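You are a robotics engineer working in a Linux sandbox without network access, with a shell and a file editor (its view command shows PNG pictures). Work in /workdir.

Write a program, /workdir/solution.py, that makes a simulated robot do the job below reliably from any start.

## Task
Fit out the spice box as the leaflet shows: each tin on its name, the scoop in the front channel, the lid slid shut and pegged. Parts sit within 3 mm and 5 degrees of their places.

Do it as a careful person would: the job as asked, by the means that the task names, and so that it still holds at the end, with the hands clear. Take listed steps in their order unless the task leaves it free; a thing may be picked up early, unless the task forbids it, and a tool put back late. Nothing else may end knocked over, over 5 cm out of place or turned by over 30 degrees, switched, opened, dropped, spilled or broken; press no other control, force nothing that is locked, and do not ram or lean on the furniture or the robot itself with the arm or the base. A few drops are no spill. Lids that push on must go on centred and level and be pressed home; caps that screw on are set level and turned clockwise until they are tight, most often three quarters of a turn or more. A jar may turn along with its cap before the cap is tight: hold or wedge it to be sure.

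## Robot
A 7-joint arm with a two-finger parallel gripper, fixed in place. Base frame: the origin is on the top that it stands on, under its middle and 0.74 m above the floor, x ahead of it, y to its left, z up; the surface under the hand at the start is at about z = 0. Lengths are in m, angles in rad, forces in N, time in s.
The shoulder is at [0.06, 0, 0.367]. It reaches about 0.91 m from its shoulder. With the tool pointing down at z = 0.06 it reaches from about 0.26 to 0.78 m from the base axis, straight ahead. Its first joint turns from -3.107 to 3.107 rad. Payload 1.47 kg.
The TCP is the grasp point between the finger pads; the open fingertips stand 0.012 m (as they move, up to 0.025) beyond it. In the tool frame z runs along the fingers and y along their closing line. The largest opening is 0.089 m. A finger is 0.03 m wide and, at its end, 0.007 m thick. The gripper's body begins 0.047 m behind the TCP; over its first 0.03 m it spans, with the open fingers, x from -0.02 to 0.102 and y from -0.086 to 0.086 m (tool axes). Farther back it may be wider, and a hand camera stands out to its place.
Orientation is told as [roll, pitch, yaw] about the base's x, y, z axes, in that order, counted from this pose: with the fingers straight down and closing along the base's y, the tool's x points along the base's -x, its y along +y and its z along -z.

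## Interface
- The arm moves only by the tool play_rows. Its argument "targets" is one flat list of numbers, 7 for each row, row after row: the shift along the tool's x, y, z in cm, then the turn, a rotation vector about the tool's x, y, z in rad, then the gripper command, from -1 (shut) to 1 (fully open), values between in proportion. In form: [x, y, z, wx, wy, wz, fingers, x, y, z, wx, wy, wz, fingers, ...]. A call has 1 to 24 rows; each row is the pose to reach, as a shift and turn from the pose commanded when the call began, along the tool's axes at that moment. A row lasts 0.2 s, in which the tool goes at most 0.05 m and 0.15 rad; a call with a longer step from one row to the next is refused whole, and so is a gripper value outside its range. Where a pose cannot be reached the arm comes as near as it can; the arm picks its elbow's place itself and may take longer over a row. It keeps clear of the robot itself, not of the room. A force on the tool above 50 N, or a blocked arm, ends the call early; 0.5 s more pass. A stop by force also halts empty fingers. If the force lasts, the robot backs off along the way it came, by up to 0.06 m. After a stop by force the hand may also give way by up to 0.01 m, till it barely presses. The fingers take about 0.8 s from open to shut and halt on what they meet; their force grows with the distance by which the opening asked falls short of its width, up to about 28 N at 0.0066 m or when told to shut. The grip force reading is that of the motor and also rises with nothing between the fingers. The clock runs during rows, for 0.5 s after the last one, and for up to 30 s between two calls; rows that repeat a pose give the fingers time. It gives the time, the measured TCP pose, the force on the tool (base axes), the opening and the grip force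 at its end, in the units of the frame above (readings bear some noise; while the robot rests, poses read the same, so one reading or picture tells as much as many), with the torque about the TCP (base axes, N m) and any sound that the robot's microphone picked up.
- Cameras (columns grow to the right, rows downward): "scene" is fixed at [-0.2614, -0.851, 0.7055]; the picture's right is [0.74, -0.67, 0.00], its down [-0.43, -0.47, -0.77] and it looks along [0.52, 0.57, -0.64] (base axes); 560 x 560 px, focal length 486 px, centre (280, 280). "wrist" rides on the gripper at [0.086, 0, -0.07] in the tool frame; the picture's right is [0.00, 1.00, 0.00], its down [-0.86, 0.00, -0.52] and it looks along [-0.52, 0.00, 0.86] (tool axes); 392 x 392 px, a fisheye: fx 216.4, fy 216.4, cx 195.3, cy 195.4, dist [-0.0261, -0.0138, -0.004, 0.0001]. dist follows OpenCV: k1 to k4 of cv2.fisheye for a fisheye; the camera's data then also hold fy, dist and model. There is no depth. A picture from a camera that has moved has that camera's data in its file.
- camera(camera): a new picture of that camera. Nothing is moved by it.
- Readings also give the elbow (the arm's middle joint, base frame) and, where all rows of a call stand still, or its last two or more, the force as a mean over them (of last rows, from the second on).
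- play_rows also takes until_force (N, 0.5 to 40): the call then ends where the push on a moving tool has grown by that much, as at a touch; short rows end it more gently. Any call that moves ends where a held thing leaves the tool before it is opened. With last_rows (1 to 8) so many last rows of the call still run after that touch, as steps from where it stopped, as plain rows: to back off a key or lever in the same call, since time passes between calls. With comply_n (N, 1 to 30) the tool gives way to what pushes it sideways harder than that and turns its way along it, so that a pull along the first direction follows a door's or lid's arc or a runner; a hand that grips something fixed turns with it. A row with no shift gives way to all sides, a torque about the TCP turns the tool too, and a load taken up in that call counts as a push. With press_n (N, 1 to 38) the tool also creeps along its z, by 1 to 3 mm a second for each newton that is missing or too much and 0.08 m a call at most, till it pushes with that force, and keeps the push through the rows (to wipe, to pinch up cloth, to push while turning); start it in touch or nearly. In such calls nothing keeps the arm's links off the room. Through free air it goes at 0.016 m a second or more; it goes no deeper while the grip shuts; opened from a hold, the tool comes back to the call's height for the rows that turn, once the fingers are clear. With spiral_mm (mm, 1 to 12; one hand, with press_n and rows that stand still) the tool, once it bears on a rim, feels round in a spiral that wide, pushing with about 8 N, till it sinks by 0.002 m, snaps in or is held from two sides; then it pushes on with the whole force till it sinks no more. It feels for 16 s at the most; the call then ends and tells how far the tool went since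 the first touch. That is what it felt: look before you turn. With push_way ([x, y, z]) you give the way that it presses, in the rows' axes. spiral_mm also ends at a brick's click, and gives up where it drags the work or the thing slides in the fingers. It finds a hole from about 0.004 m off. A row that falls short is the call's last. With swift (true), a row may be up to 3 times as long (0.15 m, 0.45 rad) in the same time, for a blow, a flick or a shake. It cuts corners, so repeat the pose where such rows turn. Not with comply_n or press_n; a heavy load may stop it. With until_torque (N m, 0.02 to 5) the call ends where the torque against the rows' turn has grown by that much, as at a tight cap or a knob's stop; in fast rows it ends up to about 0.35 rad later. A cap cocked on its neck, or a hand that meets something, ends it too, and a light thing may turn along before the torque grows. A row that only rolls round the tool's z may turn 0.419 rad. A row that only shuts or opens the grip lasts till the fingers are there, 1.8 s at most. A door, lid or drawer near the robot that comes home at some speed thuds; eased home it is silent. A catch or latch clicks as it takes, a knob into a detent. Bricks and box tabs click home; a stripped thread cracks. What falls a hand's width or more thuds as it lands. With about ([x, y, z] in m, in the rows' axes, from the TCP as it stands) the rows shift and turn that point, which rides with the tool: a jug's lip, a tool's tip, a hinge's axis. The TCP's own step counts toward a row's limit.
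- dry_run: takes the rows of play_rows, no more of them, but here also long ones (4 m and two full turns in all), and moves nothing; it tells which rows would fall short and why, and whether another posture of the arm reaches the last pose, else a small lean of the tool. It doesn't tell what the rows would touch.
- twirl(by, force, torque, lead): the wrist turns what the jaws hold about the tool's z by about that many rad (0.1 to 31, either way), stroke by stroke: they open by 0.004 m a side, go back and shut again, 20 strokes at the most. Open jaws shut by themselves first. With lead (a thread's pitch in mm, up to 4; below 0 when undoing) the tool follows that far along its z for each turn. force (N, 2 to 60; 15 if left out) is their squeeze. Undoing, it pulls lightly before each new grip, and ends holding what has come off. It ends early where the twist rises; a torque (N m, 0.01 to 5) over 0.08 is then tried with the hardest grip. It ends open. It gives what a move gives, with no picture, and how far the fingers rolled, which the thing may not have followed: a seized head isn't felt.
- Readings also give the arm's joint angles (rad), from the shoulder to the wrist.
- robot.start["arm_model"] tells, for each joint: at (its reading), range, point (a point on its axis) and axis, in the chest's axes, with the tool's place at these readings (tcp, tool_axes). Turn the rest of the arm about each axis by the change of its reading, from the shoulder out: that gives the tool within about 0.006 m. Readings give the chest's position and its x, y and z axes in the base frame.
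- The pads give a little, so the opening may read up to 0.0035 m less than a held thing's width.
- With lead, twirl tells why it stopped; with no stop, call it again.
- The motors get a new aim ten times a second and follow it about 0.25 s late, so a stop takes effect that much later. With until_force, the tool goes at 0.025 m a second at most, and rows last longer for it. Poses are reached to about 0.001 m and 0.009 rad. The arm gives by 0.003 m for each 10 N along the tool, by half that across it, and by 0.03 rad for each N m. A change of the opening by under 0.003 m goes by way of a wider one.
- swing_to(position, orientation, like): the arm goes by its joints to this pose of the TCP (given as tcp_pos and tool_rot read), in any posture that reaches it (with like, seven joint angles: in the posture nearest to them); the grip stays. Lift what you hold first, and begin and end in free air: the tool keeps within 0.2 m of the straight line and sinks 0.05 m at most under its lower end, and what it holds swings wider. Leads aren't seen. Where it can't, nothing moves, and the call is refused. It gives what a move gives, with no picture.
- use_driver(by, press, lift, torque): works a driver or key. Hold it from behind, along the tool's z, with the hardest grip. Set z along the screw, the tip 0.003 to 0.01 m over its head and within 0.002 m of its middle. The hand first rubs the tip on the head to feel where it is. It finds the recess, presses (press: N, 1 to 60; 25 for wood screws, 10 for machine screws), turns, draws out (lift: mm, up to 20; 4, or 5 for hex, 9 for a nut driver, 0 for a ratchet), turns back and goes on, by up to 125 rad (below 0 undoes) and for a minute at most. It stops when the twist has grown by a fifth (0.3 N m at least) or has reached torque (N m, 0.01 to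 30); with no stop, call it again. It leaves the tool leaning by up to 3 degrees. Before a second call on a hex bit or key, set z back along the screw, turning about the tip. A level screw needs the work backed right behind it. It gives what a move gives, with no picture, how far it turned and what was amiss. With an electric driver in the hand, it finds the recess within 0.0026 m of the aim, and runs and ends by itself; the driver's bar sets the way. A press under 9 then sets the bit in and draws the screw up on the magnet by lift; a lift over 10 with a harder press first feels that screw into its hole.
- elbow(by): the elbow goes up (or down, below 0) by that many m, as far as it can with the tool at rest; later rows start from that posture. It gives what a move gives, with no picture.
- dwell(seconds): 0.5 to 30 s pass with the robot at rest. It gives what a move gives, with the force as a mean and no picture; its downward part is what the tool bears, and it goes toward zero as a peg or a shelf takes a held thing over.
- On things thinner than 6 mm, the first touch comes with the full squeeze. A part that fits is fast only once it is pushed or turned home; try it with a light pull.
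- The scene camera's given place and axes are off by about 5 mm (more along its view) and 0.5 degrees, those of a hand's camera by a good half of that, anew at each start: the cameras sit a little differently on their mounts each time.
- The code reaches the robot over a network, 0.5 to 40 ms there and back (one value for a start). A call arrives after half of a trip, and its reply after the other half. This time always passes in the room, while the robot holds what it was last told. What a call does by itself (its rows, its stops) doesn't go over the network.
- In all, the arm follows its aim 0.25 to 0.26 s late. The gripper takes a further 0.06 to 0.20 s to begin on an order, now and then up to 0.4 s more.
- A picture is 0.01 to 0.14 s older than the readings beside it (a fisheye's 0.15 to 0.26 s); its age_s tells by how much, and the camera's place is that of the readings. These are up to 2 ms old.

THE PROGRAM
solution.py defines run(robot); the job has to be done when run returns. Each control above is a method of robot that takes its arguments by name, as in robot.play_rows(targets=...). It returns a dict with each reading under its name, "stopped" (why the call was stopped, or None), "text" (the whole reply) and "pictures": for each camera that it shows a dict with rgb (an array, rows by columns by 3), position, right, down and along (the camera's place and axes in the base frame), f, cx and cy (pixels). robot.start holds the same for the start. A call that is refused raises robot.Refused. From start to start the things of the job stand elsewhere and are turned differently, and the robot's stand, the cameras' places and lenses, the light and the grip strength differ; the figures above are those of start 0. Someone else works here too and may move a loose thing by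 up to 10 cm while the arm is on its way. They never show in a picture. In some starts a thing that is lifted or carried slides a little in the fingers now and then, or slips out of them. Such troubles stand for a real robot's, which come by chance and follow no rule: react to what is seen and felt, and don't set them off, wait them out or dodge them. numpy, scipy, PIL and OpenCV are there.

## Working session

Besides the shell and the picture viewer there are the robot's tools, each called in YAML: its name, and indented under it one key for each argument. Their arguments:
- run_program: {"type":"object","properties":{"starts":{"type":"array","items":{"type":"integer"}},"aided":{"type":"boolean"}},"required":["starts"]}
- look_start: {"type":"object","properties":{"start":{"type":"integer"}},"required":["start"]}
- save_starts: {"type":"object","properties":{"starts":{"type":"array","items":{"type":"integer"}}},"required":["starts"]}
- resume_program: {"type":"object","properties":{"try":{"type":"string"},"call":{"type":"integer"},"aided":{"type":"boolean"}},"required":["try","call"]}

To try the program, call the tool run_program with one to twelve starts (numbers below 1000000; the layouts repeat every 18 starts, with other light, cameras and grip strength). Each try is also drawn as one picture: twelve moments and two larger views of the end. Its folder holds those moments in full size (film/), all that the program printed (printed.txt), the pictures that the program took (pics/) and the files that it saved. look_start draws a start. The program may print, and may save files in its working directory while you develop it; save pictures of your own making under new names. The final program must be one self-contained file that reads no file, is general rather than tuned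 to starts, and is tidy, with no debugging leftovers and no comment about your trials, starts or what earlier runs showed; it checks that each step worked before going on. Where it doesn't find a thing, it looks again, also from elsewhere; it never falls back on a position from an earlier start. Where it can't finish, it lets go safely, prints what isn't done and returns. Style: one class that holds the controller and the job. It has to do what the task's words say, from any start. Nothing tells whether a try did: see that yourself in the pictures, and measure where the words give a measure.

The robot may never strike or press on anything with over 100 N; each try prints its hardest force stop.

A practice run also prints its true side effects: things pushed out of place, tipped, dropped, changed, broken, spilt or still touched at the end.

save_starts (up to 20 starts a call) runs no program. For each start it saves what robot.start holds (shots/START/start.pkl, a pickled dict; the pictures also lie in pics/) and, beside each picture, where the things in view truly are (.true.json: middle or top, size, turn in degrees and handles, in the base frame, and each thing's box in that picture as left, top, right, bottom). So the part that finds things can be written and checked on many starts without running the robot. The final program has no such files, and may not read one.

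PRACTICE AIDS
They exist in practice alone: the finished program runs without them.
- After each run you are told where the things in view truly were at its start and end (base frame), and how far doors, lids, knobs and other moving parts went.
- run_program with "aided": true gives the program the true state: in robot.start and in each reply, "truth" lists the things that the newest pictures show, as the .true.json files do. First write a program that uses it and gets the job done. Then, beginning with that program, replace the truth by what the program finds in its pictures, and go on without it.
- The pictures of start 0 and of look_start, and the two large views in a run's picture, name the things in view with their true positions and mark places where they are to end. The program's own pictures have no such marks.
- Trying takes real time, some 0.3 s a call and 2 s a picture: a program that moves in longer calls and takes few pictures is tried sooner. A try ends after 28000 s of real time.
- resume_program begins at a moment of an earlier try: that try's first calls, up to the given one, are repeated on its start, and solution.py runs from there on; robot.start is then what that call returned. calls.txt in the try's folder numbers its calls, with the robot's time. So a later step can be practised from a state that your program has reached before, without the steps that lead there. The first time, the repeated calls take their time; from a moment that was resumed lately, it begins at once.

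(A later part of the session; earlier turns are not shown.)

```bash
cd /workdir; sed -n 1,330p src/job.py
```

```text
    # ---------------------------------------------------------------- handling

    @staticmethod
    def grasps(name, pose):
        """(cost, the hand's pose in the part's frame) for the ways to take a part that can go on to its place."""
        if name == 'peg' and 1.3 < tilt_of(pose) < 1.85:
            level = inv(pose) @ frame(apply(pose, np.array([0, 0, 29 * MM])), np.arctan2(pose[1, 2], pose[0, 2]))
            return [(0, level @ mm(-10.6, 0, 5.1, pitch=45) @ mm(z=25))]
        if tilt_of(pose) > (0.55 if name in (*TINS, 'lid') else 0.2):
            return []
        if name == 'long divider':
            return [(0, mm(0, 0, 50, yaw)) for yaw in (0, 180)]
        if name == 'short divider':
            return [(0, mm(yaw=yaw) @ mm(22, 0, 50)) for yaw in (0, 180)]
        if name == 'scoop':
            return [(0.3 * (yaw == 0), mm(-25, 0, 28.5, yaw)) for yaw in (0, 180)]
        if name == 'lid':
            return [(abs(yaw) / 30 + back / 60 + abs(lean) / 12, mm(z=20, yaw=yaw + back, pitch=lean) @ mm(z=16 + abs(lean) / 8))
                    for yaw in range(-30, 31, 15) for back in (0, 180) for lean in (0, -15, 15)]
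        if name == 'peg':
            return [(0, mm(z=48, yaw=yaw)) for yaw in range(0, 360, 20)]
        return [(abs(lean) / 10, mm(z=40, yaw=yaw, pitch=lean) @ mm(z=19.5 + abs(lean) / 4)) for yaw in (0, 90, 180, 270) for lean in (0, -12)]

    @staticmethod
    def seats(name, place, grasp):
        """(cost, pose in the box's frame) in which a part may be let go."""
        if name == 'scoop':
            return [(0, place @ mm(55, 1.5, 0) @ mm(pitch=14) @ mm(-55))]
        if name == 'peg' and tilt_of(grasp) > 0.3:
            return [(abs(yaw) / 20, place @ frame(yaw=yaw * DEG - np.arctan2(grasp[1, 2], grasp[0, 2]))) for yaw in (0, -20, 20, -40, 40, -70, 70)]
        if name == 'peg':
            return [(abs(yaw) / 200, place @ frame(yaw=yaw * DEG - angles(grasp)[0])) for yaw in range(-180, 180, 45)]
        if name in TINS:
            return [(3 * (yaw != 0), place @ mm(yaw=yaw)) for yaw in (0, 90, 180, 270)]
        return [(0, place @ mm(yaw=yaw)) for yaw in (0, 180)[:1 + ('divider' in name)]]

    def awkward(self, T):
        """The cost of taking a part with the hand at a pose; it is high near poses that have failed."""
        tips = T @ mm(z=-20)
        return self.strain(T) + sum(3 for B in self.blocked if np.linalg.norm((B @ mm(z=-20) - tips)[:3, 3]) < 0.012
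                                    and tilt_of(inv(B) @ T) < 0.35 and abs(B[:3, 1] @ T[:3, 1]) > 0.9)

    def open_way(self, T, wide, near):
        """Whether the open hand can come down its axis to a pose."""
        return not (self.collides(T, wide, self.room, 0.005) or self.collides(T, wide, [ROBOT], 0.01)
                    or any(self.collides(T @ mm(z=z), wide, near, 0.001) for z in (0, 10, 25, 45)))

    def options(self, name, pose, place, near):
        """(cost, grasp, seat), the best first, for each way to take a part and fit it that looks clear."""
        out, (usual, width, _) = [], JAWS[name]
        for cost, T in self.grasps(name, pose):
            wide = next((wide for wide in (usual, width + 0.006) if self.open_way(pose @ T, wide, near)), None)
            for extra, seat in self.seats(name, place, T) if wide else ():
                ends = [self.box @ seat @ T] + [self.box @ frame((RUN_UP, 0, 0)) @ seat @ T] * (name == 'lid')
                out.append((cost + extra + (wide < usual) + self.awkward(pose @ T) + sum(map(self.strain, ends))
                            + 0.05 * turn_of(inv(self.hand) @ pose @ T), grip(T, width, wide), seat))
        return sorted((option for option in out if option[0] < 10), key=first)

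    @staticmethod
    def landing_costs(name, grasp):
        """The cost of each landing for a part held so: endless where the hand would lean too far or meet the table or the box."""
        costs, poses = landings(name)
        lean = np.arccos(np.clip(poses[:, 2, :3] @ grasp.held[:3, 2], -1, 1)) / DEG
        points = apply(grasp.held, np.vstack([hand_points(grasp.width), hand_points(grasp.wide)]))
        x, z = (points @ poses[:, k, :3].T + poses[:, k, 3] for k in (0, 2))
        walled = ((x > -0.001) & (z < 0.072)).any(0) & (np.abs(poses[:, 2, 0]) > 0.9) & (name in DIVIDERS)
        drop = np.maximum(0, -z.min(0) / MM)
        return np.where((lean < 76) & (drop < 2.5) & ~walled, costs + (lean / 50) ** 2 + drop / 2, np.inf)

    def regrasps(self, name, pose, near):
        """Ways to take a part that only serve to lay it down better, the best first."""
        model, found = SHAPES[name], []
        pads = [(0, 0, 11), (0.3, 0, 7), (0.6, 0, 4), (0.9, 0, 2.6), (0.6, 8, 7), (0.6, -8, 7), (1.2, 12, 3), (1.2, -12, 3)]
        spares = [(0, 0.02 if on_end(name, pose) else 0.012), (0.6, 0.0065)]
        for (cost, pinch, width, twists), turn in product(pinches(name, pose), range(0, 360, 10)):
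            for roll in twists:
                hand, squared = pinch @ mm(roll=roll) @ mm(pitch=turn), pinch @ mm(pitch=turn)
                lean, across = tilt_of(pose @ hand) / DEG, width * (np.cos(roll * DEG) + 0.85 * abs(np.sin(roll * DEG)))
                for flip, (loose, aside, depth), (tight, spare) in product((0, 180), pads, spares) if lean < 58 else ():
                    pad = mm(yaw=flip) @ mm(aside, 0, finger_reach(width) - depth)
                    grasp = grip(hand @ pad, width, round(across + spare, 4), squared @ pad)
                    if apply(pose @ grasp.T, hand_points(grasp.wide))[:, 2].min() > 0:
                        found.append((cost + loose + tight + abs(roll) / 25 + (lean / 50) ** 2
                                      + self.awkward(pose @ grasp.T) + self.landing_costs(name, grasp).min(), grasp))
        itself = [(model, np.eye(4))]
        for cost, grasp in sorted(found, key=first):
            part = apply(inv(grasp.T), model.hull)
            if (cost < 22 and part[np.abs(part[:, 0] + 0.035) < 0.07, 2].max() < 0.038
                    and not self.collides(grasp.held, grasp.width, itself, -0.001)
                    and not any(self.collides(grasp.T @ mm(z=z), grasp.wide, itself, 0.001) for z in (0, 8, 20))
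                    and not any(self.collides(pose @ grasp.T, w, self.known(), 0.0015) for w in (grasp.width, round((grasp.width + grasp.wide) / 2, 4)))
                    and self.open_way(pose @ grasp.T, grasp.wide, near)):
                self.note('regrasp', round(cost, 1), grasp.T, grasp.width, grasp.wide)
                yield grasp

    def neighbours(self, name, pose, views):
        """What stands so near a part that the fingers have to mind it; other loose parts count once it has strayed."""
        near = [TABLE, (SHAPES['box'], self.box)] + self.boards + self.clips + self.contents()
        point = apply(pose, SHAPES[name].middle)
        loose = {other for other, _ in STEPS[len(self.fitted) + 1:]} if len(views) > 1 else set()
        for other in sorted(loose | ({'block'} if loose or name == 'peg' else set())):
            model, hiding = SHAPES[other], self.known() + [(SHAPES[name], pose)]
            for _, T in self.scan(model, mm(z=16 if other == 'scoop' else 10), views, point, 0.07 + model.hull[:, 0].max(), 0.002, hiding, most=1):
                T = self.fit(model, T, views, (2, 2, 0, 0, 0, 3 * bool(model.period)), hiding)
                if np.prod(self.support(model, T, views, hiding)) > 0.4 and np.linalg.norm((apply(T, model.middle) - point)[:2]) > 0.012:
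                    self.note('near', other, T)
                    near.append((model, T))
        return near

    def can_take(self, pose, grasp):
        goal = pose @ grasp.T
        return self.reachable([goal @ mm(z=60), goal @ mm(z=22), goal, frame((0, 0, 0.012)) @ goal], grasp.wide)

    def lettering(self, name, pose, view):
        """A tin's pose turned so that its name reads from -y, as the labels in the box do."""
        ticks = np.arange(-24, 24.1, 0.5)
        top = self.sample(view.rgb, self.project(view, apply(pose, MM * lattice(ticks, ticks, [30]).reshape(97, 97, 3))), cv2.INTER_CUBIC).mean(2)
        fine = np.abs(top - cv2.GaussianBlur(top, (0, 0), 2.5))
        ink = cv2.morphologyEx(top, cv2.MORPH_BLACKHAT if TINS[name] in ('white', 'yellow') else cv2.MORPH_TOPHAT,
                               cv2.getStructuringElement(cv2.MORPH_ELLIPSE, (11, 11)))

        def band(image, yaw, low, high):
            points = apply(mm(yaw=yaw), lattice(ticks[24:-24], np.arange(low, high + 0.1, 0.5), [0]))
            return self.sample(image, 2 * points[:, 1::-1] + 48, cv2.INTER_CUBIC).reshape(49, -1)

        rough = max(range(0, 360, 2), key=lambda yaw: np.sqrt(np.abs(band(fine, yaw, -16.5, -11.5))).mean())
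        return pose @ mm(yaw=max(rough + np.arange(-12, 12.1, 0.5), key=lambda yaw: (np.diff(band(ink, yaw, -19.5, -9).mean(0)) ** 2).sum()))

    def look_again(self, name, pose, views):
        """A part's pose with one more picture, taken from right above it."""
        middle = apply(pose, SHAPES[name].middle)
        rests = [frame((-middle[0], -middle[1], 0)) @ pose]
        if len(views) == 1:
            rests += [laid(name, 90 * (tilt_of(pose) > 1), 0, z) for z in self.levels(name, middle, 0)]
        mark, now = self.spot(name, views + [self.look()], middle, 0.008, rests)
        if mark < 0.33:
            raise Trouble(f'the {name} is no longer where it was seen')
        spins = (0, 180) if SHAPES[name].period else range(360)
        return min((now @ mm(yaw=spin) for spin in spins), key=lambda T: turn_of(inv(pose) @ T))

    def take(self, name, pose, grasp, views=None):
        """Grip a part; with the pictures that showed it, look once more first."""
        self.opening = grasp.wide
        self.travel(pose @ grasp.T @ mm(z=60))
        pose = self.look_again(name, pose, views) if views else pose
        goal, middle = pose @ grasp.T, apply(pose, SHAPES[name].middle)
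        self.last_seen = middle * (1, 1, 0)
        self.blocked.append(goal)
        self.settle(goal @ mm(z=22))
        # Fingertips that go down almost to the top on which the part lies feel for that top, then rise by their arc.
        low = apply(goal, hand_points(grasp.width))[:, 2].min() < apply(pose, SHAPES[name].hull)[:, 2].min() + 0.002
        arc = (finger_reach(grasp.width) - finger_reach(grasp.wide)) * MM
        met = self.touch(goal @ frame((0, 0, -(arc + 0.002) * low)), 3, 0.002)
        if met and (inv(goal) @ self.hand)[2, 3] > 0.003:
            raise Trouble(f'the fingers met something on their way to the {name}')
        if met:
            self.move(frame((0, 0, arc + 0.0006)) @ self.hand, rest=1)
        elif np.abs((inv(goal) @ self.hand)[:2, 3]).max() > 0.6 * MM:
            self.settle(goal)
        self.fingers(0)
        self.note('grip', name, self.state['width'], inv(goal) @ self.hand, met)
        if not grasp.width - 0.002 < self.state['width'] < grasp.width + 0.005:
            raise Trouble(f'the fingers did not close on the {name}')
        # The pads centre and square the part, so only the hand's miss along their faces counts.
        miss = inv(goal) @ self.hand
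        self.gripped = self.carried = inv(grasp.held @ frame(miss[:3, 3] * (1, 0, 1), pitch=angles(miss)[1]))
        self.held, self.grasp, self.blocked = name, grasp, []
        self.last_seen, self.standing, self.ceiling = None, None, 0.0
        self.emptied.append(middle)
        self.parked = [p for p in self.parked if np.linalg.norm((p - middle)[:2]) > 0.06]

    def lift(self):
        """Raise the part just taken, and bring it out from under the robot's plate."""
        self.move(frame((0, 0, 0.012)) @ self.hand, step=0.006)
        up = frame((0, 0, 0.028)) @ self.hand
        self.move(up if tilt_of(up) < 0.1 or plate_gap(up[None, :3, 3]) > 0.09 else self.hand @ mm(z=28), step=0.015)
        out = frame((*0.01 * (self.hand[:2, 3] - AXIS) / radius(self.hand[:3, 3]), 0))
        clear = self.hand
        while plate_gap(apply(clear, self.load())) < 0.012 or (self.held == 'lid' and radius(clear[:3, 3]) < 0.21):
            clear = out @ clear
        self.move(clear, step=0.015)

    def check_hold(self, view):
        """Measure how a tin, the lid or the peg sits in the fingers now; it may have slid down or swung between the pads."""
        model, pivot = SHAPES[self.held], frame((view.hand @ mm(z=-18))[:3, 3], angles(view.hand)[0])
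        play = {'peg': (0.3, 0.3, 2, 0.5, 0.7, 0), 'lid': (0.7, 0.7, 2, 2, 3, 2)}.get(self.held, (0.4, 0.4, 2, 0.7, 2, 0))

        def fitted(start):
            T = self.fit(model, pivot @ start @ inv(pivot) @ view.hand @ self.gripped, [view], play, pivot=pivot)
            return self.support(model, T, [view])[0], inv(view.hand) @ T

        mark, self.carried = fitted(np.eye(4))
        swings = (0,) if self.held == 'peg' else (0, -4, 4, -9, 9)
        slid = max((fitted(mm(z=z, pitch=pitch)) for z in (0, -3, -6, -9) for pitch in swings), key=first)
        self.note('hold', self.held, round(mark, 2), mm(z=18) @ self.carried @ inv(self.gripped) @ mm(z=-18),
                  round(slid[0], 2), mm(z=18) @ slid[1] @ inv(self.gripped) @ mm(z=-18))
        if slid[0] > mark + 0.12:
            self.gripped = self.carried = slid[1]

    def hand_for(self, pose):
        """The hand's pose that puts the held part at a pose in the box's frame."""
        return self.box @ pose @ inv(self.carried)

    def held_pose(self):
        """The held part's pose in the box's frame."""
        return inv(self.box) @ self.hand @ self.carried

    def line_up(self, pose):
        """Bring the held part to a pose in the box's frame, measuring both the box and the hold there."""
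        for _ in range(4):
            self.travel(self.hand_for(pose))
            view = self.look()
            if self.held in (*TINS, 'lid', 'peg'):
                self.check_hold(view)
            if self.see_box(view) and np.linalg.norm((self.hand_for(pose) - self.hand)[:3, 3]) < 0.008:
                return
        raise Trouble('the box keeps moving')

    def depth_left(self, seat):
        return self.held_pose()[2, 3] - seat[2, 3]

    def let_go(self, opening=None):
        name = self.part_with()
        self.fingers(opening or JAWS[name][2])
        self.move(self.hand @ mm(z=20), step=0.008)
        self.move(self.hand @ mm(z=25) if opening else frame((0, 0, 0.05)) @ self.hand)

    def clearings(self, name, rest):
        """(cost, pose) for a part let go in some way on free table; a divider on end is to lean on a wall of the box."""
        model, gap = SHAPES[name], self.free_table(self.overview)
        if on_end(name, rest):
            walls = [self.box @ mm(yaw=yaw) @ mm(-4 - (80.5 if yaw % 180 else 95.5), y) for yaw in range(0, 360, 90) for y in (-45, -20, 20, 45)]
            return [(8 * (gap(apply(T, MM * lattice([-18], (-24, 0, 24), [0]))).min() < 0.003), T @ rest) for T in walls]
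        size = np.linalg.norm((model.hull - model.middle)[:, :2], axis=1).max()
        spots = lattice(np.arange(0, 0.7, 0.02), np.arange(-0.6, 0.6, 0.02), [0])
        room = np.min([gap(spots)] + [np.linalg.norm((spots - p)[:, :2], axis=1) - 0.05 for p in self.parked], axis=0)
        costs = 60 * np.maximum(0, size + 0.05 - room) + 1.5 * np.linalg.norm(spots - self.hand[:3, 3], axis=1)
        costs[(radius(spots) < 0.27) | (radius(spots) > 0.55) | (plate_gap(spots[:, None]) < size + 0.04)] = np.inf
        out = []
        for _ in range(5):
            spot = spots[costs.argmin()]
            out += [(costs.min(), frame(spot, yaw * DEG) @ rest) for yaw in range(0, 360, 20)]
            costs[np.linalg.norm(spots - spot, axis=1) < 0.08] = np.inf
        return out

    def parking(self, name, place):
        """A pose on the table for the held part, in reach of the hand as it holds it now and as it will take it next."""
        costs, rests, near = self.landing_costs(name, self.grasp), landings(name)[1], [(SOLID_BOX, self.box)]
        tall = near + [(slab(*model.blocks[0, 1, :2] / MM, 58), T) for model, T in self.boards]

        def cost(T):
            goal = T @ inv(self.carried)
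            yaw, pitch, roll = angles(goal)
            if self.grasps(name, T):
                ahead = min([option[0] for option in self.options(name, T, place, near)] + [10])
            else:
                later = T @ mm(40 * T[2, 0], 0, 22, pitch=45 * T[2, 0]) @ mm(z=15) if on_end(name, T) else frame(goal[:3, 3], yaw, -pitch, -roll)
                ahead = min(self.strain(later @ mm(yaw=yaw)) + 10 * self.collides(later @ mm(yaw=yaw), self.grasp.wide, self.room, 0.01) for yaw in (0, 180))
            return (self.strain(goal) + ahead + 3 * self.collides(goal, self.grasp.wide, tall, 0.005)
                    + 30 * (not self.open_way(goal, self.grasp.wide, near) or self.collides(goal, self.grasp.wide, self.room, 0.02, self.load())))

        for k in np.argsort(costs)[:min(6, np.isfinite(costs).sum())]:
            for mark, T in sorted(((extra + cost(T), T) for extra, T in self.clearings(name, rests[k])), key=first)[:8]:
                goal = T @ inv(self.carried)
                if mark < 25 and self.reachable([frame((0, 0, 0.04)) @ goal, goal, goal @ mm(z=45)], self.opening):
                    self.note('park', round(costs[k], 1), round(mark, 1), T, goal)
                    return T
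        raise Trouble(f'found no place to lay the {name} down')

    def set_aside(self, name, place):
        """Put the held part down in the best way that its grasp allows."""
        for _ in range(3):
            pose = self.parking(name, place)
            goal = pose @ inv(self.carried)
            self.travel(frame((0, 0, max(0.03, self.clear_height(goal) - goal[2, 3]))) @ goal)
            self.touch(frame((0, 0, -0.012)) @ goal, 1.5, 0.003)
            if self.hand[2, 3] - goal[2, 3] < 0.016:
                break
            self.parked.append(apply(pose, SHAPES[name].middle))
        else:
            raise Trouble(f'something is in the way wherever the {name} is to be laid down')
        if 'divider' in name and tilt_of(pose) < 0.1:
            self.touch(frame((0, 0, -0.006)) @ self.hand, 4, 0.002)
        elif on_end(name, pose):
            self.move(mm(z=1.5) @ self.hand)
            self.touch(frame(0.05 * pose[:3, 0] * pose[2, 0] * (1, 1, 0)) @ self.hand, 0.7, 0.001)
            self.touch(mm(z=-4) @ self.hand, 0.7, 0.001)
        self.note('laid', self.hand @ self.carried)
        pose = self.hand @ self.carried
        self.let_go(self.grasp.width + 0.012)
        if on_end(name, pose):
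            self.standing, self.ceiling = pose, apply(pose, SHAPES[name].hull)[:, 2].max() + 0.02

    def drag_clear(self, name, pose, near):
        """Hook the shut fingers behind a part that cannot be gripped where it lies, and draw it toward free room."""
        model = SHAPES[name]
        hull, middle = apply(pose, model.hull), apply(pose, model.middle)
        low, top = hull[:, 2].min(), hull[:, 2].max()
        beside = [thing for thing in near + self.room if not within(np.array([[*middle[:2], low - 0.004]]), [thing], 0)[0]]

        def crowding(yaw):
            way = [hull + far * frame(yaw=yaw)[:3, 0] for far in (0.015, 0.035, 0.055)]
            return (sum(within(points, beside, margin).mean() for points in way for margin in (0, 0.012, 0.03))
                    + 60 * max(0, 0.08 - plate_gap(way[-1])))

        yaws = sorted(np.arange(0, 360, 20) * DEG, key=crowding)[:3]
        for z, yaw, lean in product((max(top - 0.009, low + 0.001), top - 0.003), yaws, (0, 15, 30, 36, 42)):
            start = frame((*middle[:2], z), yaw)
            hooks = [start @ mm(-back, pitch=lean) @ mm(-15, 0, finger_reach(0), 180) for back in range(4, 60, 2)]
            hook = next((mm(*-2 * start[:3, 0]) @ T for T in hooks if self.open_way(T, 0.0, near + [(model, pose)])), None)
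            if hook is not None and self.reachable([mm(z=7) @ hook @ mm(z=50), mm(z=7) @ hook, hook], 0.0):
                break
        else:
            raise Trouble(f'found no way to take the {name}')
        self.opening, self.last_seen = 0.0, (middle + 0.04 * start[:3, 0]) * (1, 1, 0)
        self.travel(mm(z=7) @ hook @ mm(z=50))
        self.settle(mm(z=7) @ hook @ mm(z=15))
        if self.touch(mm(z=7) @ hook, 2, 0.002) or self.touch(hook, 2, 0.002):
            self.move(mm(z=1) @ self.hand)
        self.note('hook', hook, self.hand)
        self.touch(mm(*55 * start[:3, 0]) @ self.hand, 8)
        self.move(mm(*-4 * start[:3, 0]) @ self.hand @ mm(z=40), step=0.012)

    def fetch(self, name, place):
        """Find a part and take it in a way that suits its place, turning it over first if need be; returns its seat."""
        pose, views = self.find(name)
        if name in CLIPS and len(views) == 1 and pose[2, 3] > 0.008:
            self.clips.append((CLIPS[name], pose))
        for _ in range(6):
            near = self.neighbours(name, pose, views)
```

```bash
cd /workdir; sed -n 331,670p src/job.py
```

```text
            pose = self.lettering(name, pose, views[0]) if name in TINS and tilt_of(pose) < 0.55 else pose
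            for cost, grasp, seat in self.options(name, pose, place, near)[:8]:
                if self.can_take(pose, grasp):
                    self.note('take', name, round(cost, 1), pose @ grasp.T)
                    self.take(name, pose, grasp, views)
                    if not self.in_groove():
                        self.lift()
                    return seat
            grasp = next((g for g in islice(self.regrasps(name, pose, near), 60) if self.can_take(pose, g)), None)
            if grasp:
                self.take(name, pose, grasp)
                self.lift()
                self.set_aside(name, place)
            else:
                self.drag_clear(name, pose, near)
            pose, views = self.find(name)
        raise Trouble(f'the {name} could not be turned the right way up')

    # ------------------------------------------------------------- the fitting

    def feel_down(self, seat, depth, step):
        """Lower the held part to within a depth of its seat; where it catches, try a few steps to each side."""
        ring_out = [(0, 1), (0, -1), (1, 0), (-1, 0), (1, 1), (-1, -1), (-1, 1), (1, -1), (0, 2), (0, -2), (2, 0), (-2, 0)]
        aim, lowest = seat, 1.0
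        while True:
            self.touch(self.hand_for(frame((0, 0, depth - 0.004 if depth > 0.02 else -0.005)) @ aim), 1.2, 0.002)
            left = self.depth_left(seat)
            self.note('down', self.held, inv(seat) @ self.held_pose())
            if left < depth:
                return aim
            if left < lowest - 0.002:
                lowest, centre, nudges = left, aim, list(ring_out)
            if not nudges:
                raise Trouble(f'the {self.held} does not go in')
            aim = mm(*step * seat[:2, :2] @ nudges.pop(0)) @ centre
            self.move(frame((0, 0, 0.0025)) @ self.hand)
            self.settle(self.hand_for(frame((0, 0, left + 0.0025)) @ aim))

    def gauge(self, name, seat):
        """Feel how a divider sits in the fingers, against the low wall and the high wall that it goes between."""
        way, reach, low, gap = {'long divider': ((-1, 0, 0), 82.3, 58, 0.75), 'short divider': ((0, 1, 0), 54, 54, 0.55)}[name]
        way = np.array(way, float)

        def at(shift, z):
            return self.hand_for(mm(*way * shift + (0, 0, z - 10)) @ seat)

        def correct(change):
            self.carried = inv(self.hand) @ self.box @ change @ self.held_pose()

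        def drop(shift, z):
            """How much lower than thought the divider hangs where it comes down on a wall's top."""
            self.move(at(shift, 10 + self.depth_left(seat) / MM), step=0.01)
            if not self.touch(at(shift, z - 15), 1.0, 0.002):
                raise Trouble(f"the {name} did not meet the box's wall")
            return 10 + self.depth_left(seat) / MM - z

        for _ in range(3):
            back = drop(-10, low)
            if abs(back) < 1.2:
                break
            self.move(frame((0, 0, 0.03)) @ self.hand, step=0.01)
            front = drop(7, 69)
            middle = frame(self.held_pose()[:3, 3])
            correct(mm(z=-(front + back) / 2) @ middle @ twist(np.r_[0, 0, 0, np.cross((0, 0, 1), way) * (front - back) / (2 * reach - 8)]) @ inv(middle))
            self.note('gauge', round(back, 1), round(front, 1))
            self.move(at(7, 82), step=0.01)
        self.move(at(-10, low + 3))
        if not self.touch(at(8, low + 3), 0.7, 0.001):
            raise Trouble(f"the {name} did not meet the box's wall")
        shift = gap - (self.held_pose() - seat)[:3, 3] @ way / MM
        self.note('wall', round(back, 1), round(shift, 1))
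        correct(mm(*way * shift))
        self.settle(at(0, low + 3))

    def slot_in(self, name, seat):
        """Put a divider down between its ribs."""
        for aside in (0, 0.8, -0.8):
            self.line_up(mm(z=85) @ seat)
            self.gauge(name, seat @ mm(y=aside))
            aim = self.feel_down(seat @ mm(y=aside), 0.0455 if name == 'long divider' else 0.042, 0.7)
            for force in (3, 6, 10):
                self.touch(self.hand_for(mm(z=-3) @ aim), force)
                self.note('home', inv(seat) @ self.held_pose())
                if self.depth_left(seat) < 0.002:
                    return self.let_go()
            self.move(frame((0, 0, 0.085 - self.depth_left(seat))) @ self.hand, step=0.008)
        raise Trouble(f'the {name} does not go down')

    def set_down(self, aim):
        """Shift a part that stands near its seat right over it, and let it go."""
        self.move(mm(z=1.2) @ self.hand)
        self.settle(self.hand_for(frame((0, 0, self.depth_left(aim))) @ aim), 0.3 * MM)
        self.touch(mm(z=-3) @ self.hand, 1.2, 0.001)
        self.let_go()

    def lower_in(self, name, seat):
        """Lower a tin or the scoop into the box until it stands."""
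        self.line_up(mm(z=75 if name in TINS else 48) @ seat)
        self.settle(self.hand_for(mm(z=54 if name in TINS else 26) @ seat), 0.6 * MM)
        aim = self.feel_down(seat, 0.008, 1.5 if name in TINS else 0.8)
        if np.abs((self.held_pose() - aim)[:2, 3]).max() > 0.6 * MM:
            self.set_down(aim)
        else:
            self.let_go()

    def in_groove(self):
        """Whether the hand holds the lid with its nose in the box."""
        x, y, z = self.held_pose()[:3, 3]
        return self.held == 'lid' and -0.005 < x < RUN_UP - 0.005 and abs(y) < 0.008 and 0.05 < z < 0.066

    def start_lid(self, seat):
        """Bring the lid in between the side walls with its nose dipped, let the low wall lift it level, and push it into the groove."""
        def at(out, up):
            return frame((out, 0, up * MM)) @ seat

        for up in (4.5, 7, 2.5, 4.5):
            self.move(frame((0, 0, max(0, 0.015 - self.depth_left(seat)))) @ self.hand, step=0.008)
            self.line_up(at(RUN_UP, 16))
            knob, nose = apply(self.carried, MM * np.array([(0, 0, 20), (-90, 0, 0)]))
            dip = frame(knob, pitch=np.copysign(3.5 * DEG, nose[0])) @ frame(-knob)
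            self.settle(self.hand_for(at(RUN_UP, up + 5.5)) @ dip)
            self.touch(self.hand_for(at(0.172, up + 5.5)) @ dip, 8, 0.002)
            self.note('porch', inv(seat) @ self.held_pose(), self.state['ft_force'])
            if self.held_pose()[0, 3] - seat[0, 3] < 0.178:
                self.move(self.hand_for(at(0.172, 0)) @ dip, step=0.002)
                self.gripped = self.carried = inv(dip) @ self.carried
                self.touch(self.hand_for(at(0.135, 0.3)), 8, 0.002)
                view = self.look()
                self.track_box(view)
                level = self.carried
                self.check_hold(view)
                self.note('entered', inv(seat) @ self.held_pose(), self.state['ft_force'])
                if self.held_pose()[0, 3] - seat[0, 3] < 0.15 and tilt_of(self.held_pose()) < 4 * DEG:
                    self.carried = level
                    return
            self.touch(self.box @ frame((RUN_UP + 0.002 - self.held_pose()[0, 3], 0, 0)) @ inv(self.box) @ self.hand, 14, 0.004)
        raise Trouble('the lid does not enter its groove')

    def slide_lid(self, seat):
        """Slide the lid home, following the box if that gives way."""
        if not self.in_groove():
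            self.start_lid(seat)
        for _ in range(6):
            out = self.held_pose()[0, 3] - seat[0, 3]
            goal = max(out - 0.062, -0.003) if out < 0.03 else max(out - 0.062, 0.015)
            step = frame((seat[0, 3] + goal - self.held_pose()[0, 3], -self.held_pose()[1, 3], 0))
            self.touch(self.box @ step @ inv(self.box) @ self.hand, 12, 0.004)
            self.track_box(self.look())
            self.note('slide', inv(seat) @ self.held_pose(), self.box, self.state['ft_force'])
            if goal < 0 and self.held_pose()[0, 3] - seat[0, 3] < 0.002:
                break
        self.let_go()

    def push_peg(self, seat):
        """Feel the peg's height on the lid, then put it through the lid into the box's hole."""
        self.line_up(mm(-10, 0, 50) @ seat)
        if not self.touch(self.hand_for(mm(-10, 0, 12) @ seat), 1.0, 0.002):
            raise Trouble('the peg did not meet the lid')
        self.carried = inv(self.hand) @ frame((0, 0, 0.02 - self.depth_left(seat))) @ self.hand @ self.carried
        self.move(self.hand_for(mm(-10, 0, 23) @ seat))
        self.settle(self.hand_for(mm(z=23) @ seat), 0.3 * MM)
        aim = self.feel_down(seat, 0.017, 1.2)
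        for force in (3, 8, 15):
            self.touch(self.hand_for(mm(z=-2) @ aim), force, 0.002)
            self.note('peg', inv(seat) @ self.held_pose(), self.state['ft_force'])
            if self.depth_left(seat) < 0.002:
                break
        if self.depth_left(seat) > 0.008:
            raise Trouble('the peg does not go in')
        self.let_go()

    def press(self, point, force, shift=(0, 0, 0)):
        """Press the shut fingertips on a point of the box's frame and drag them by a shift; returns how much higher than the point they bore."""
        stands = [self.box @ frame(point, yaw) @ mm(z=finger_reach(0)) for yaw in (0, np.pi)]
        goal = min(stands, key=lambda T: self.strain(T) + 0.1 * turn_of(inv(self.hand) @ T))
        self.opening = 0.0
        self.travel(goal @ mm(z=45))
        self.settle(goal @ mm(z=12))
        self.touch(goal @ mm(z=-3), force, 0.002)
        high = (self.hand - goal)[2, 3]
        self.note('press', round(high / MM, 1), np.round(np.array(shift) / MM, 1), self.state['ft_force'])
        if np.any(shift) and high < 0.004:
            end = frame(self.box[:3, :3] @ shift) @ self.hand
            self.play([self.hand] * 4 + self.route([end], step=0.0015)[:18] + [end] * 2, press_n=force)
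        self.move(self.hand @ mm(z=50), step=0.012)
        return high

    def seated(self, name, place):
        """Look at a part's place; how far the part lies from it in the box's frame, or None if it is not there."""
        model = SHAPES[name]
        self.fitted.append((model, place))
        try:
            for _ in range(2):
                view = self.look_at(apply(self.box @ place, model.middle), angles(self.hand)[0], 0.19 if name in ('lid', 'long divider') else 0.15, 8)
                if self.see_box(view):
                    break
        finally:
            self.fitted.pop()
        others = [(SHAPES['box'], self.box)] + self.contents()
        if name == 'scoop':
            fits = [self.fit(model, self.greyest(self.box @ place, view), [view], (0.2, 0.2, 0.2, 0, 0, 2), others, reaches=(2, 1.5))]
        else:
            fits = [self.fit(model, self.box @ mm(x) @ place, [view], (2, 2, 0.5, 0, 0, 2 * bool(model.period)), others, reaches=(4, 3, 2, 1.5))
                    for x in ((0, 4, 8) if name == 'lid' else (0,))]
        (edges, paints), T = max(((self.support(model, T, [view], others), T) for T in fits), key=lambda f: f[0][0])
        self.note('seated', name, round(edges, 2), round(paints, 2), inv(self.box @ place) @ T)
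        return (inv(self.box) @ T - place)[:3, 3] * (1, 1, 0) if edges > 0.45 and (paints > 0.25 or 'divider' in name) else None

    def make_good(self, name, place, seat):
        """Check that a part is in its place, and bring it there if it is a little off."""
        if name == 'peg':
            if abs(self.press(apply(place, np.array([0, 0, 36 * MM])), 8) + 0.001) > 0.003:
                raise Trouble('the peg is not home')
            return
        for tries_left in (2, 1, 0):
            off = self.seated(name, place)
            if off is None:
                raise Trouble(f'the {name} is not in its place')
            if 'divider' in name or np.linalg.norm(off) < (0.0018 if tries_left else 0.0028):
                return
            if tries_left and name == 'scoop':
                self.press(apply(place, MM * np.array([-25, 1, 12])) + (off[0], 1.5 * max(0, off[1]), 0), 4, -1.35 * off)
            elif tries_left:
                self.take(name, self.box @ frame(off) @ seat, self.grasp)
                (self.slide_lid if name == 'lid' else self.set_down)(seat)
        raise Trouble(f'the {name} does not stay in its place')

    def make_room(self):
        """If the robot's plate or column is in the way of the lid's run-up, slide the box round until it is not."""
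        rim = MM * np.array([p for p in lattice(np.linspace(-96, 96, 13), np.linspace(-81, 81, 11), [0]) if abs(p[0]) > 95 or abs(p[1]) > 80])

        def room(T):
            start = T @ frame((RUN_UP + 0.002, 0, 0))
            return min(plate_gap(apply(start, rim * (0.98, 0.93, 1))), radius(start[:3, 3]) - 0.18)

        for _ in range(3):
            if room(self.box) > 0.006:
                return
            middle, yaw = self.box[:3, 3], angles(self.box)[0]
            gap = self.free_table([self.look_at(middle, bearing(middle) + turn * DEG, 0.3, 5) for turn in (90, 180, 270)] + self.overview, 'box')
            shifts = lattice(np.arange(-0.12, 0.121, 0.01), np.arange(-0.12, 0.121, 0.01), np.arange(-120, 121, 6) * DEG)
            for dx, dy, turn in sorted(shifts, key=lambda s: np.hypot(s[0], s[1]) + 0.1 * abs(s[2])):
                way = [frame(middle + np.array([dx, dy, 0]) * min(1, 2 * s), yaw + turn * s * s) for s in np.linspace(1, 0.125, 8)][::-1]
                if room(way[-1]) > 0.022 and all(gap(apply(T, rim)).min() > 0.006 and plate_gap(apply(T, rim)) > 0.004 for T in way):
                    break
            else:
                raise Trouble('there is no room to slide the lid in')
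            grips = [mm(-3.5, y, 78, turn) for y in (-76, 76) for turn in (0, 180)]
            grip = min(grips, key=lambda g: max(self.strain(T @ g) for T in [self.box] + way) + 20 * max(0, 0.09 - plate_gap((self.box @ g)[None, :3, 3])))
            self.note('room', way[-1], grip)
            self.opening = 0.02
            self.travel(self.box @ grip @ mm(z=60))
            before = self.box
            if not self.see_box(self.look()) or np.linalg.norm((self.box - before)[:3, 3]) > 0.005:
                continue
            self.settle(self.box @ grip @ mm(z=22))
            if not self.touch(self.box @ grip, 5):
                self.fingers(0)
                for T in way:
                    self.move(T @ grip, step=0.008)
                self.box = way[-1]
                self.fingers(0.02)
            self.move(self.hand @ mm(z=50), step=0.015)
            self.see_box(self.look_at(self.box[:3, 3], angles(self.hand)[0], 0.2))
            self.note('moved', self.box)

    def fit_part(self, name, place):
        if name == 'lid':
            self.make_room()
        seat = self.fetch(name, place)
        if name == 'lid':
            self.slide_lid(seat)
        elif name == 'peg':
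            self.push_peg(seat)
        elif 'divider' in name:
            self.slot_in(name, seat)
        else:
            self.lower_in(name, seat)
        self.make_good(name, place, seat)
        self.fitted.append((SHAPES[name], place))
        self.last_seen, self.blocked = None, []

    def recover(self, place):
        """Draw the hand back and empty it."""
        if self.held and self.in_groove():
            self.touch(self.box @ frame((RUN_UP + 0.002 - self.held_pose()[0, 3], 0, 0)) @ inv(self.box) @ self.hand, 14, 0.004)
        if not self.held and self.opening == 0 and self.state['width'] > 0.002:
            self.fingers(min(self.state['width'] + 0.006, OPEN))
        if not self.held:
            self.go(self.hand @ mm(z=30), step=0.012)
        self.go(frame((0, 0, max(0.0, self.clear_height(self.hand) - self.hand[2, 3]))) @ self.hand, step=0.012)
        if self.held:
            self.set_aside(self.held, place)

    def prepare(self):
        views = self.survey()
        self.find_box(views)
        self.find_walls(views)
        self.take_stock(views)
        self.make_room()

    def persist(self, action, place=None, tries=8):
        """Do one step, starting it afresh after a mishap; True once it has worked."""
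        for _ in range(tries):
            try:
                action()
                return True
            except (Trouble, self.robot.Refused) as trouble:
                print(f'Mishap: {trouble}.')
                self.note('TROUBLE', trouble)
            for _ in range(2):
                try:
                    self.recover(place)
                    break
                except (Trouble, self.robot.Refused) as trouble:
                    print(f'Mishap: {trouble}.')
                    self.note('TROUBLE', trouble)
        return False

    def run(self):
        if self.fitted or self.persist(self.prepare):
            for name, place in STEPS[len(self.fitted):]:
                self.checkpoint()
                if not self.persist(lambda: self.fit_part(name, place), place):
                    break
        with suppress(Trouble, self.robot.Refused):
            if self.held:
                self.touch(frame((0, 0, -self.hand[2, 3])) @ self.hand, 2, 0.005)
                self.let_go(self.grasp.wide)
            self.go(frame((0, 0, 0.08)) @ self.hand)
        left = [name for name, _ in STEPS[len(self.fitted):]]
        print('Not done: ' + ', '.join(left) + '.' if left else 'The spice box is fitted out, shut and pegged.')
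```

```bash
cd /workdir; cat dev/devrun.py; echo -----; cat dev/lg.py; echo -----; cat dev/g1.py; echo -----; cat dev/sub.py; echo ----; cat m.sh; echo ----; cat dev/fin.py; echo; cat dev/exp2.py; ls runs | tail -30; df -h /workdir | tail -1
```

```text
import pickle, traceback, os, warnings
warnings.filterwarnings('ignore',message='Gimbal')
class Proxy:
    def __init__(s,r): s._r=r; s.n=0; s.start=r.start; s.Refused=r.Refused
    def __getattr__(s,k):
        f=getattr(s._r,k)
        def g(**a):
            s.n+=1; r=f(**a)
            if k=='dry_run': s.dry=(len(a['targets'])//7,r['text'])
            return r
        return g
class Dev(Job):
    def __init__(s,robot):
        super().__init__(Proxy(robot)); s.log=[]; s.lines=[]; s.points={}; s.lost=0
    def fmt(s,a):
        if isinstance(a,np.ndarray) and a.shape==(4,4): return '<%.1f %.1f %.1f|%.1f %.1f %.1f>'%(*a[:3,3]*1e3,*angles(a)/DEG)
        return str(a)[:420].replace('\n',' ')
    def note(s,*a):
        if a[0] in ('grip','laid','STOP','hook') and tilt_of(s.hand)>0.3: a=a+('q',np.round(s.state['joint angles'],1))
        s.lines.append('%4.0f c%d v%d '%(s.state['t'],s.robot.n,len(s.log)-1)+' '.join(s.fmt(x) for x in a))
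        if a[0]=='TROUBLE':
            s.checkpoint(); s.lost+=1
            if s.lost>=GIVE_UP: raise KeyboardInterrupt
    def checkpoint(s):
        s.points[s.robot.n]=dict({k:getattr(s,k) for k in 'opening mount box boards emptied held gripped carried last_seen grasp ceiling standing'.split()},
            leaf=[T for _,T in s.room[:1]],nfit=len(s.fitted),over=[v.src for v in s.overview])
        s.points[s.robot.n].update(clipped=[(n,T) for m,T in s.clips for n in CLIPS if CLIPS[n] is m],emptied=list(s.emptied),parked=list(s.parked),blocked=list(s.blocked))
        s.note('POINT',len(s.fitted))
        if len(s.fitted)>=STOP_AT: raise KeyboardInterrupt
    def restore(s,run,call):
        P=pickle.load(open(f'/workdir/runs/{run}/points.pkl','rb'))[call]
        for k,v in P.items():
            if hasattr(s,k): setattr(s,k,v)
        s.room=[(SHAPES['leaflet'],T) for T in P['leaf']]; s.fitted=[(SHAPES[n],T) for n,T in STEPS[:P['nfit']]]
        s.clips=[(CLIPS[n],T) for n,T in P.get('clipped',CLIPPED)]
        s.overview=[s.dev(l) for l in P['over']]; s.robot.n=call; s.find_walls(s.overview[:4]); s.find_boards(s.overview[:4])
        s.emptied=[np.r_[p[:2],0] for p in s.emptied]
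        if not isinstance(s.boards[0],tuple): s.boards=[(slab(125,130,9),frame(b*(1,1,0),angles(s.box)[0])) for b in s.boards]
    def dev(s,l):
        v=s.develop(l['pic'],l['hand'],l['width']); v.src=l; return v
    def play(s,poses,**o):
        try: return super().play(poses,**o)
        finally:
            st=s.state['stopped']
            if st and 'changed by as much' not in st: s.note('STOP',st,s.hand)
            for k,v in s.state.items():
                if 'sound' in k or 'heard' in k: s.note('SOUND',v)
    def reachable(s,goals,opening):
        s.robot.dry=None; ok=super().reachable(goals,opening)
        if not ok: s.note('UNREACH',goals[-2],s.robot.dry)
        return ok
    def look(s):
        s.state=s.robot.dwell(seconds=0.6); r=s.robot.camera(camera='wrist'); pic=r['pictures']['wrist']
        s.log.append(dict(pic=pic,hand=s.hand,width=s.state['width'],q=s.state['joint angles'],truth=r.get('truth'),held=s.held,carried=s.carried,gripped=s.gripped,box=s.box,mount=s.mount,nfit=len(s.fitted),t=s.state['t']))
        if s.held and r.get('truth'):
            ts=[t for t in r['truth'] if s.held in t['name'] and (s.held!='lid' or 'peg' not in t['name'])]
            if ts:
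                t=min(ts,key=lambda t:np.linalg.norm(np.array(t['centre'])-s.hand[:3,3])); E=s.hand@s.gripped
                c=apply(E,np.array([0,0,t['size'][2]/2]))
                s.note('truth',np.round(s.hand[:3,:3].T@(np.array(t['centre'])-c)*1e3,1),'tilt',t['tilt'],'exp %.0f'%(tilt_of(E)/DEG),'w %.1f'%(s.state['width']*1e3))
        return s.dev(s.log[-1])
CLIPPED=[]; GIVE_UP=5; STOP_AT=99; RESUME=None
def run(robot):
    J=Dev(robot)
    try:
        if RESUME:
            J.restore(*RESUME)
            if J.held or J.last_seen is not None or J.hand[2,3]<0.11: J.recover(STEPS[len(J.fitted)][1])
        J.run()
    except KeyboardInterrupt: pass
    except Exception as e:
        J.lines.append(traceback.format_exc()); print('EXC',repr(e)[:200])
    print('fitted',len(J.fitted))
    open('notes.txt','w').write('\n'.join(J.lines)+'\n'); pickle.dump(J.log,open('log.pkl','wb')); pickle.dump(J.points,open('points.pkl','wb'))
-----
import sys; sys.path.insert(0,'/workdir/dev')
import pickle
from vis import grid, gam
exec(open('/workdir/dev/core.py').read())
class R0: start={}
def loadrun(d):
    L=pickle.load(open(f'/workdir/runs/{d}/log.pkl','rb')); J=Job(R0())
    return J,L
def view(J,L,i):
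    l=L[i]; J.mount=L[min(i+1,len(L)-1)]['mount']; return J.develop(l['pic'],l['hand'],l['width'])
def tpose(t): return frame([*t['centre'][:2],t['foot_top_z'][0]],np.radians(t['yaw']))
def fmt(a): return '<%.1f %.1f %.1f|%.1f %.1f %.1f>'%(*a[:3,3]*1e3,*angles(a)/DEG)
def draw(J,v,items,k=3,crop=None,g=0.8,at=None):
    im=gam(cv2.resize(v.rgb[:,:,::-1],None,fx=k,fy=k,interpolation=cv2.INTER_CUBIC).clip(0,255),g).copy()
    for m,T in items:
        mid,half=J.edges(m,apply(inv(T),J.eye(v))); ok=J.in_sight(v,apply(T,mid))
        for p,o in zip((J.project(v,apply(T,mid))+.5)*k-.5,ok): cv2.circle(im,(int(p[0]*8),int(p[1]*8)),8,(0,255,0) if o else (0,0,255),-1,cv2.LINE_AA,3)
    if crop:
        c=((J.project(v,apply(items[0][1],items[0][0].mid)).mean(0) if at is None else np.array(at))*k).astype(int); im=cv2.copyMakeBorder(im,*[2000]*4,0); im=im[c[1]+2000-crop:c[1]+2000+crop,c[0]+2000-crop:c[0]+2000+crop]
    return im
-----
exec(open('/workdir/dev/lg.py').read())
exec(open('/workdir/dev/devrun.py').read())
import time
class R1: start={}; Refused=Exception
def restored(run,call):
    J=Dev(R1()); J.state={'t':0,'tcp_pos':[.3,0,.3],'tool_rot':[0,0,3.14]}; J.restore(run,call); return J
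if __name__=='__main__':
  for run in sys.argv[1:]:
    P=pickle.load(open(f'/workdir/runs/{run}/points.pkl','rb')); call=min(c for c in P if P[c]['nfit']==11)
    J=restored(run,call); t=time.time()
    J.guesses('peg',J.overview,[T[:3,3] for _,T in J.boards],.3,4,False); print(run,time.time()-t); print('\n'.join(J.lines))
-----
def sub(f,a,b,n=1):
    f='/workdir/'+f; s=open(f).read(); assert s.count(a)>=1,(f,a); open(f,'w').write(s.replace(a,b) if n==0 else s.replace(a,b,n))
def between(f,a,z,b):
    f='/workdir/'+f; s=open(f).read(); i=s.index(a); j=s.index(z,i); open(f,'w').write(s[:i]+b+s[j:])
----
#!/bin/bash
grep -v -E "UNREACH|guess|POINT|notches${2:+|$2}" /workdir/runs/$1*/notes.txt | sed -e 's/stopped in row //; s/; the commanded pose is now the measured one//; s/short divider/short/; s/long divider/long/' | awk '/regrasp/{r=$0;n++;next} {if(r){print r " #" n; r="";n=0} print}' | cut -c1-170
----
# final truth of each part in the true box frame, from the last pictures that showed it
exec(open('/workdir/dev/lg.py').read())
import glob,re
for d in sorted(glob.glob(f'/workdir/runs/{sys.argv[1]}_*'),key=lambda d:int(d.split('start')[-1])):
    L=pickle.load(open(d+'/log.pkl','rb')); last={}
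    for l in L:
        T={t['name']:t for t in l['truth'] or []}
        if 'spice box' not in T: continue
        b=T['spice box']; B=frame([*b['centre'][:2],0],np.radians(b['yaw']))
        if turn_of(inv(B)@l['box'] if l['box'] is not None else np.eye(4))>2: B=B@mm(yaw=180)
        for t in l['truth']:
            for k,(n,P) in enumerate(STEPS):
                if n in t['name'] and not (n=='lid' and 'peg' in t['name']) and 'board' not in t['name'] and l['nfit']>=k and not l['held']==n:
                    e=(apply(inv(B),np.array(t['centre']))-P[:3,3])[:2]*1e3
                    if np.hypot(*e)<20:
                        y=np.degrees(np.radians(t['yaw'])-angles(B@P)[0]); per=180 if 'divider' in n else 360
                        last[k]='%s(%.0f,%.0f|%.0f%s)'%(n[:3],*e,(y+per/2)%per-per/2,' T%d'%t['tilt'] if t['tilt']>1 else '')
    N=open(d+'/notes.txt').read()
    print(d.split('/')[-1],'t',int(L[-1]['t']),' '.join(last.get(k,'-') for k in range(11)).replace('-0','0'))
    for line in N.split('\n'):
        if re.search('TROUBLE|STOP|SOUND|unwound|Traceback|Error|park|hook',line): print('     ',line[:150])

class Dropper(Dev):
    left=None
    def play(s,poses,**o):
        if s.held and s.left is not None and not o:
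            if s.left<len(poses)-1:
                k=s.left; s.left=None; rows=s.rows(poses[:k+2])
                for j in (k,k+1): rows[7*j+6]=2*(s.state['width']+0.012)/OPEN-1
                s.state=s.robot.play_rows(targets=rows); s.opening=s.state['width']; s.held=None
                raise Trouble('dropped')
            s.left=max(0,s.left-len(poses))
        return super().play(poses,**o)
    def look(s):
        if s.held and s.left is not None:
            s.left=0; s.play([s.hand]*2)
        return super().look()
def run(robot):
    J=Dropper(robot); rng=np.random.default_rng(int(abs(robot.start['truth'][0]['centre'][0])*1e4+SEED)); 
    try:
        J.prepare()
        for name,place in STEPS:
            drop=rng.random()<(PDIV if 'divider' in name else 0.85)
            J.left=int(rng.integers(5,34)) if drop else None
            J.last_seen=None
            try: J.fit_part(name,place)
            except Trouble as e:
                J.note('FAIL',name,e); J.left=None; J.recover(place)
                p=J.hand[:3,3]*(1,1,0)
                J.look_at(p,angles(J.hand)[0],0.25,5); J.log[-1]['tag']=('wide',name,p)
                ts=[t for t in J.log[-1]['truth'] if name in t['name'] and (name!='lid' or 'peg' not in t['name'])]
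                if not ts: J.note('NOT SEEN',name); continue
                t=min(ts,key=lambda t:np.linalg.norm(np.array(t['centre'])[:2]-p[:2]))
                J.note('LANDED',name,t['centre'],'tilt',t['tilt'],t['foot_top_z'],'from',np.round(p,3))
                p=np.r_[np.array(t['centre'][:2])+rng.normal(0,0.008,2),0.02]
                try:
                    for turn,slant,h in ((180,3,0.17),(110,27,0.14),(250,27,0.14)):
                        J.look_at(p,bearing(p)+turn*DEG,h,slant); J.log[-1]['tag']=('close',name,p)
                except Trouble as e: J.note('FAIL',e)
    except Exception as e:
        J.lines.append(traceback.format_exc()); print('EXC',repr(e)[:200])
    open('notes.txt','w').write('\n'.join(J.lines)+'\n'); pickle.dump(J.log,open('log.pkl','wb'))
SEED=1; PDIV=0.6
019_start1
020_start0
021_start0
022_start0
023_start0
024_start0
025_start0
026_start0
027_start0
028_start0
029_start0
030_start0
031_start16
031_start2
031_start5
031_start9
032_start2
033_start2
034_start2
035_start2
036_start16
037_start16
038_start36
038_start42
038_start43
038_start44
038_start48
038_start49
038_start50
038_start53
/dev/vda        252G  3.9G   78G   5% /
```

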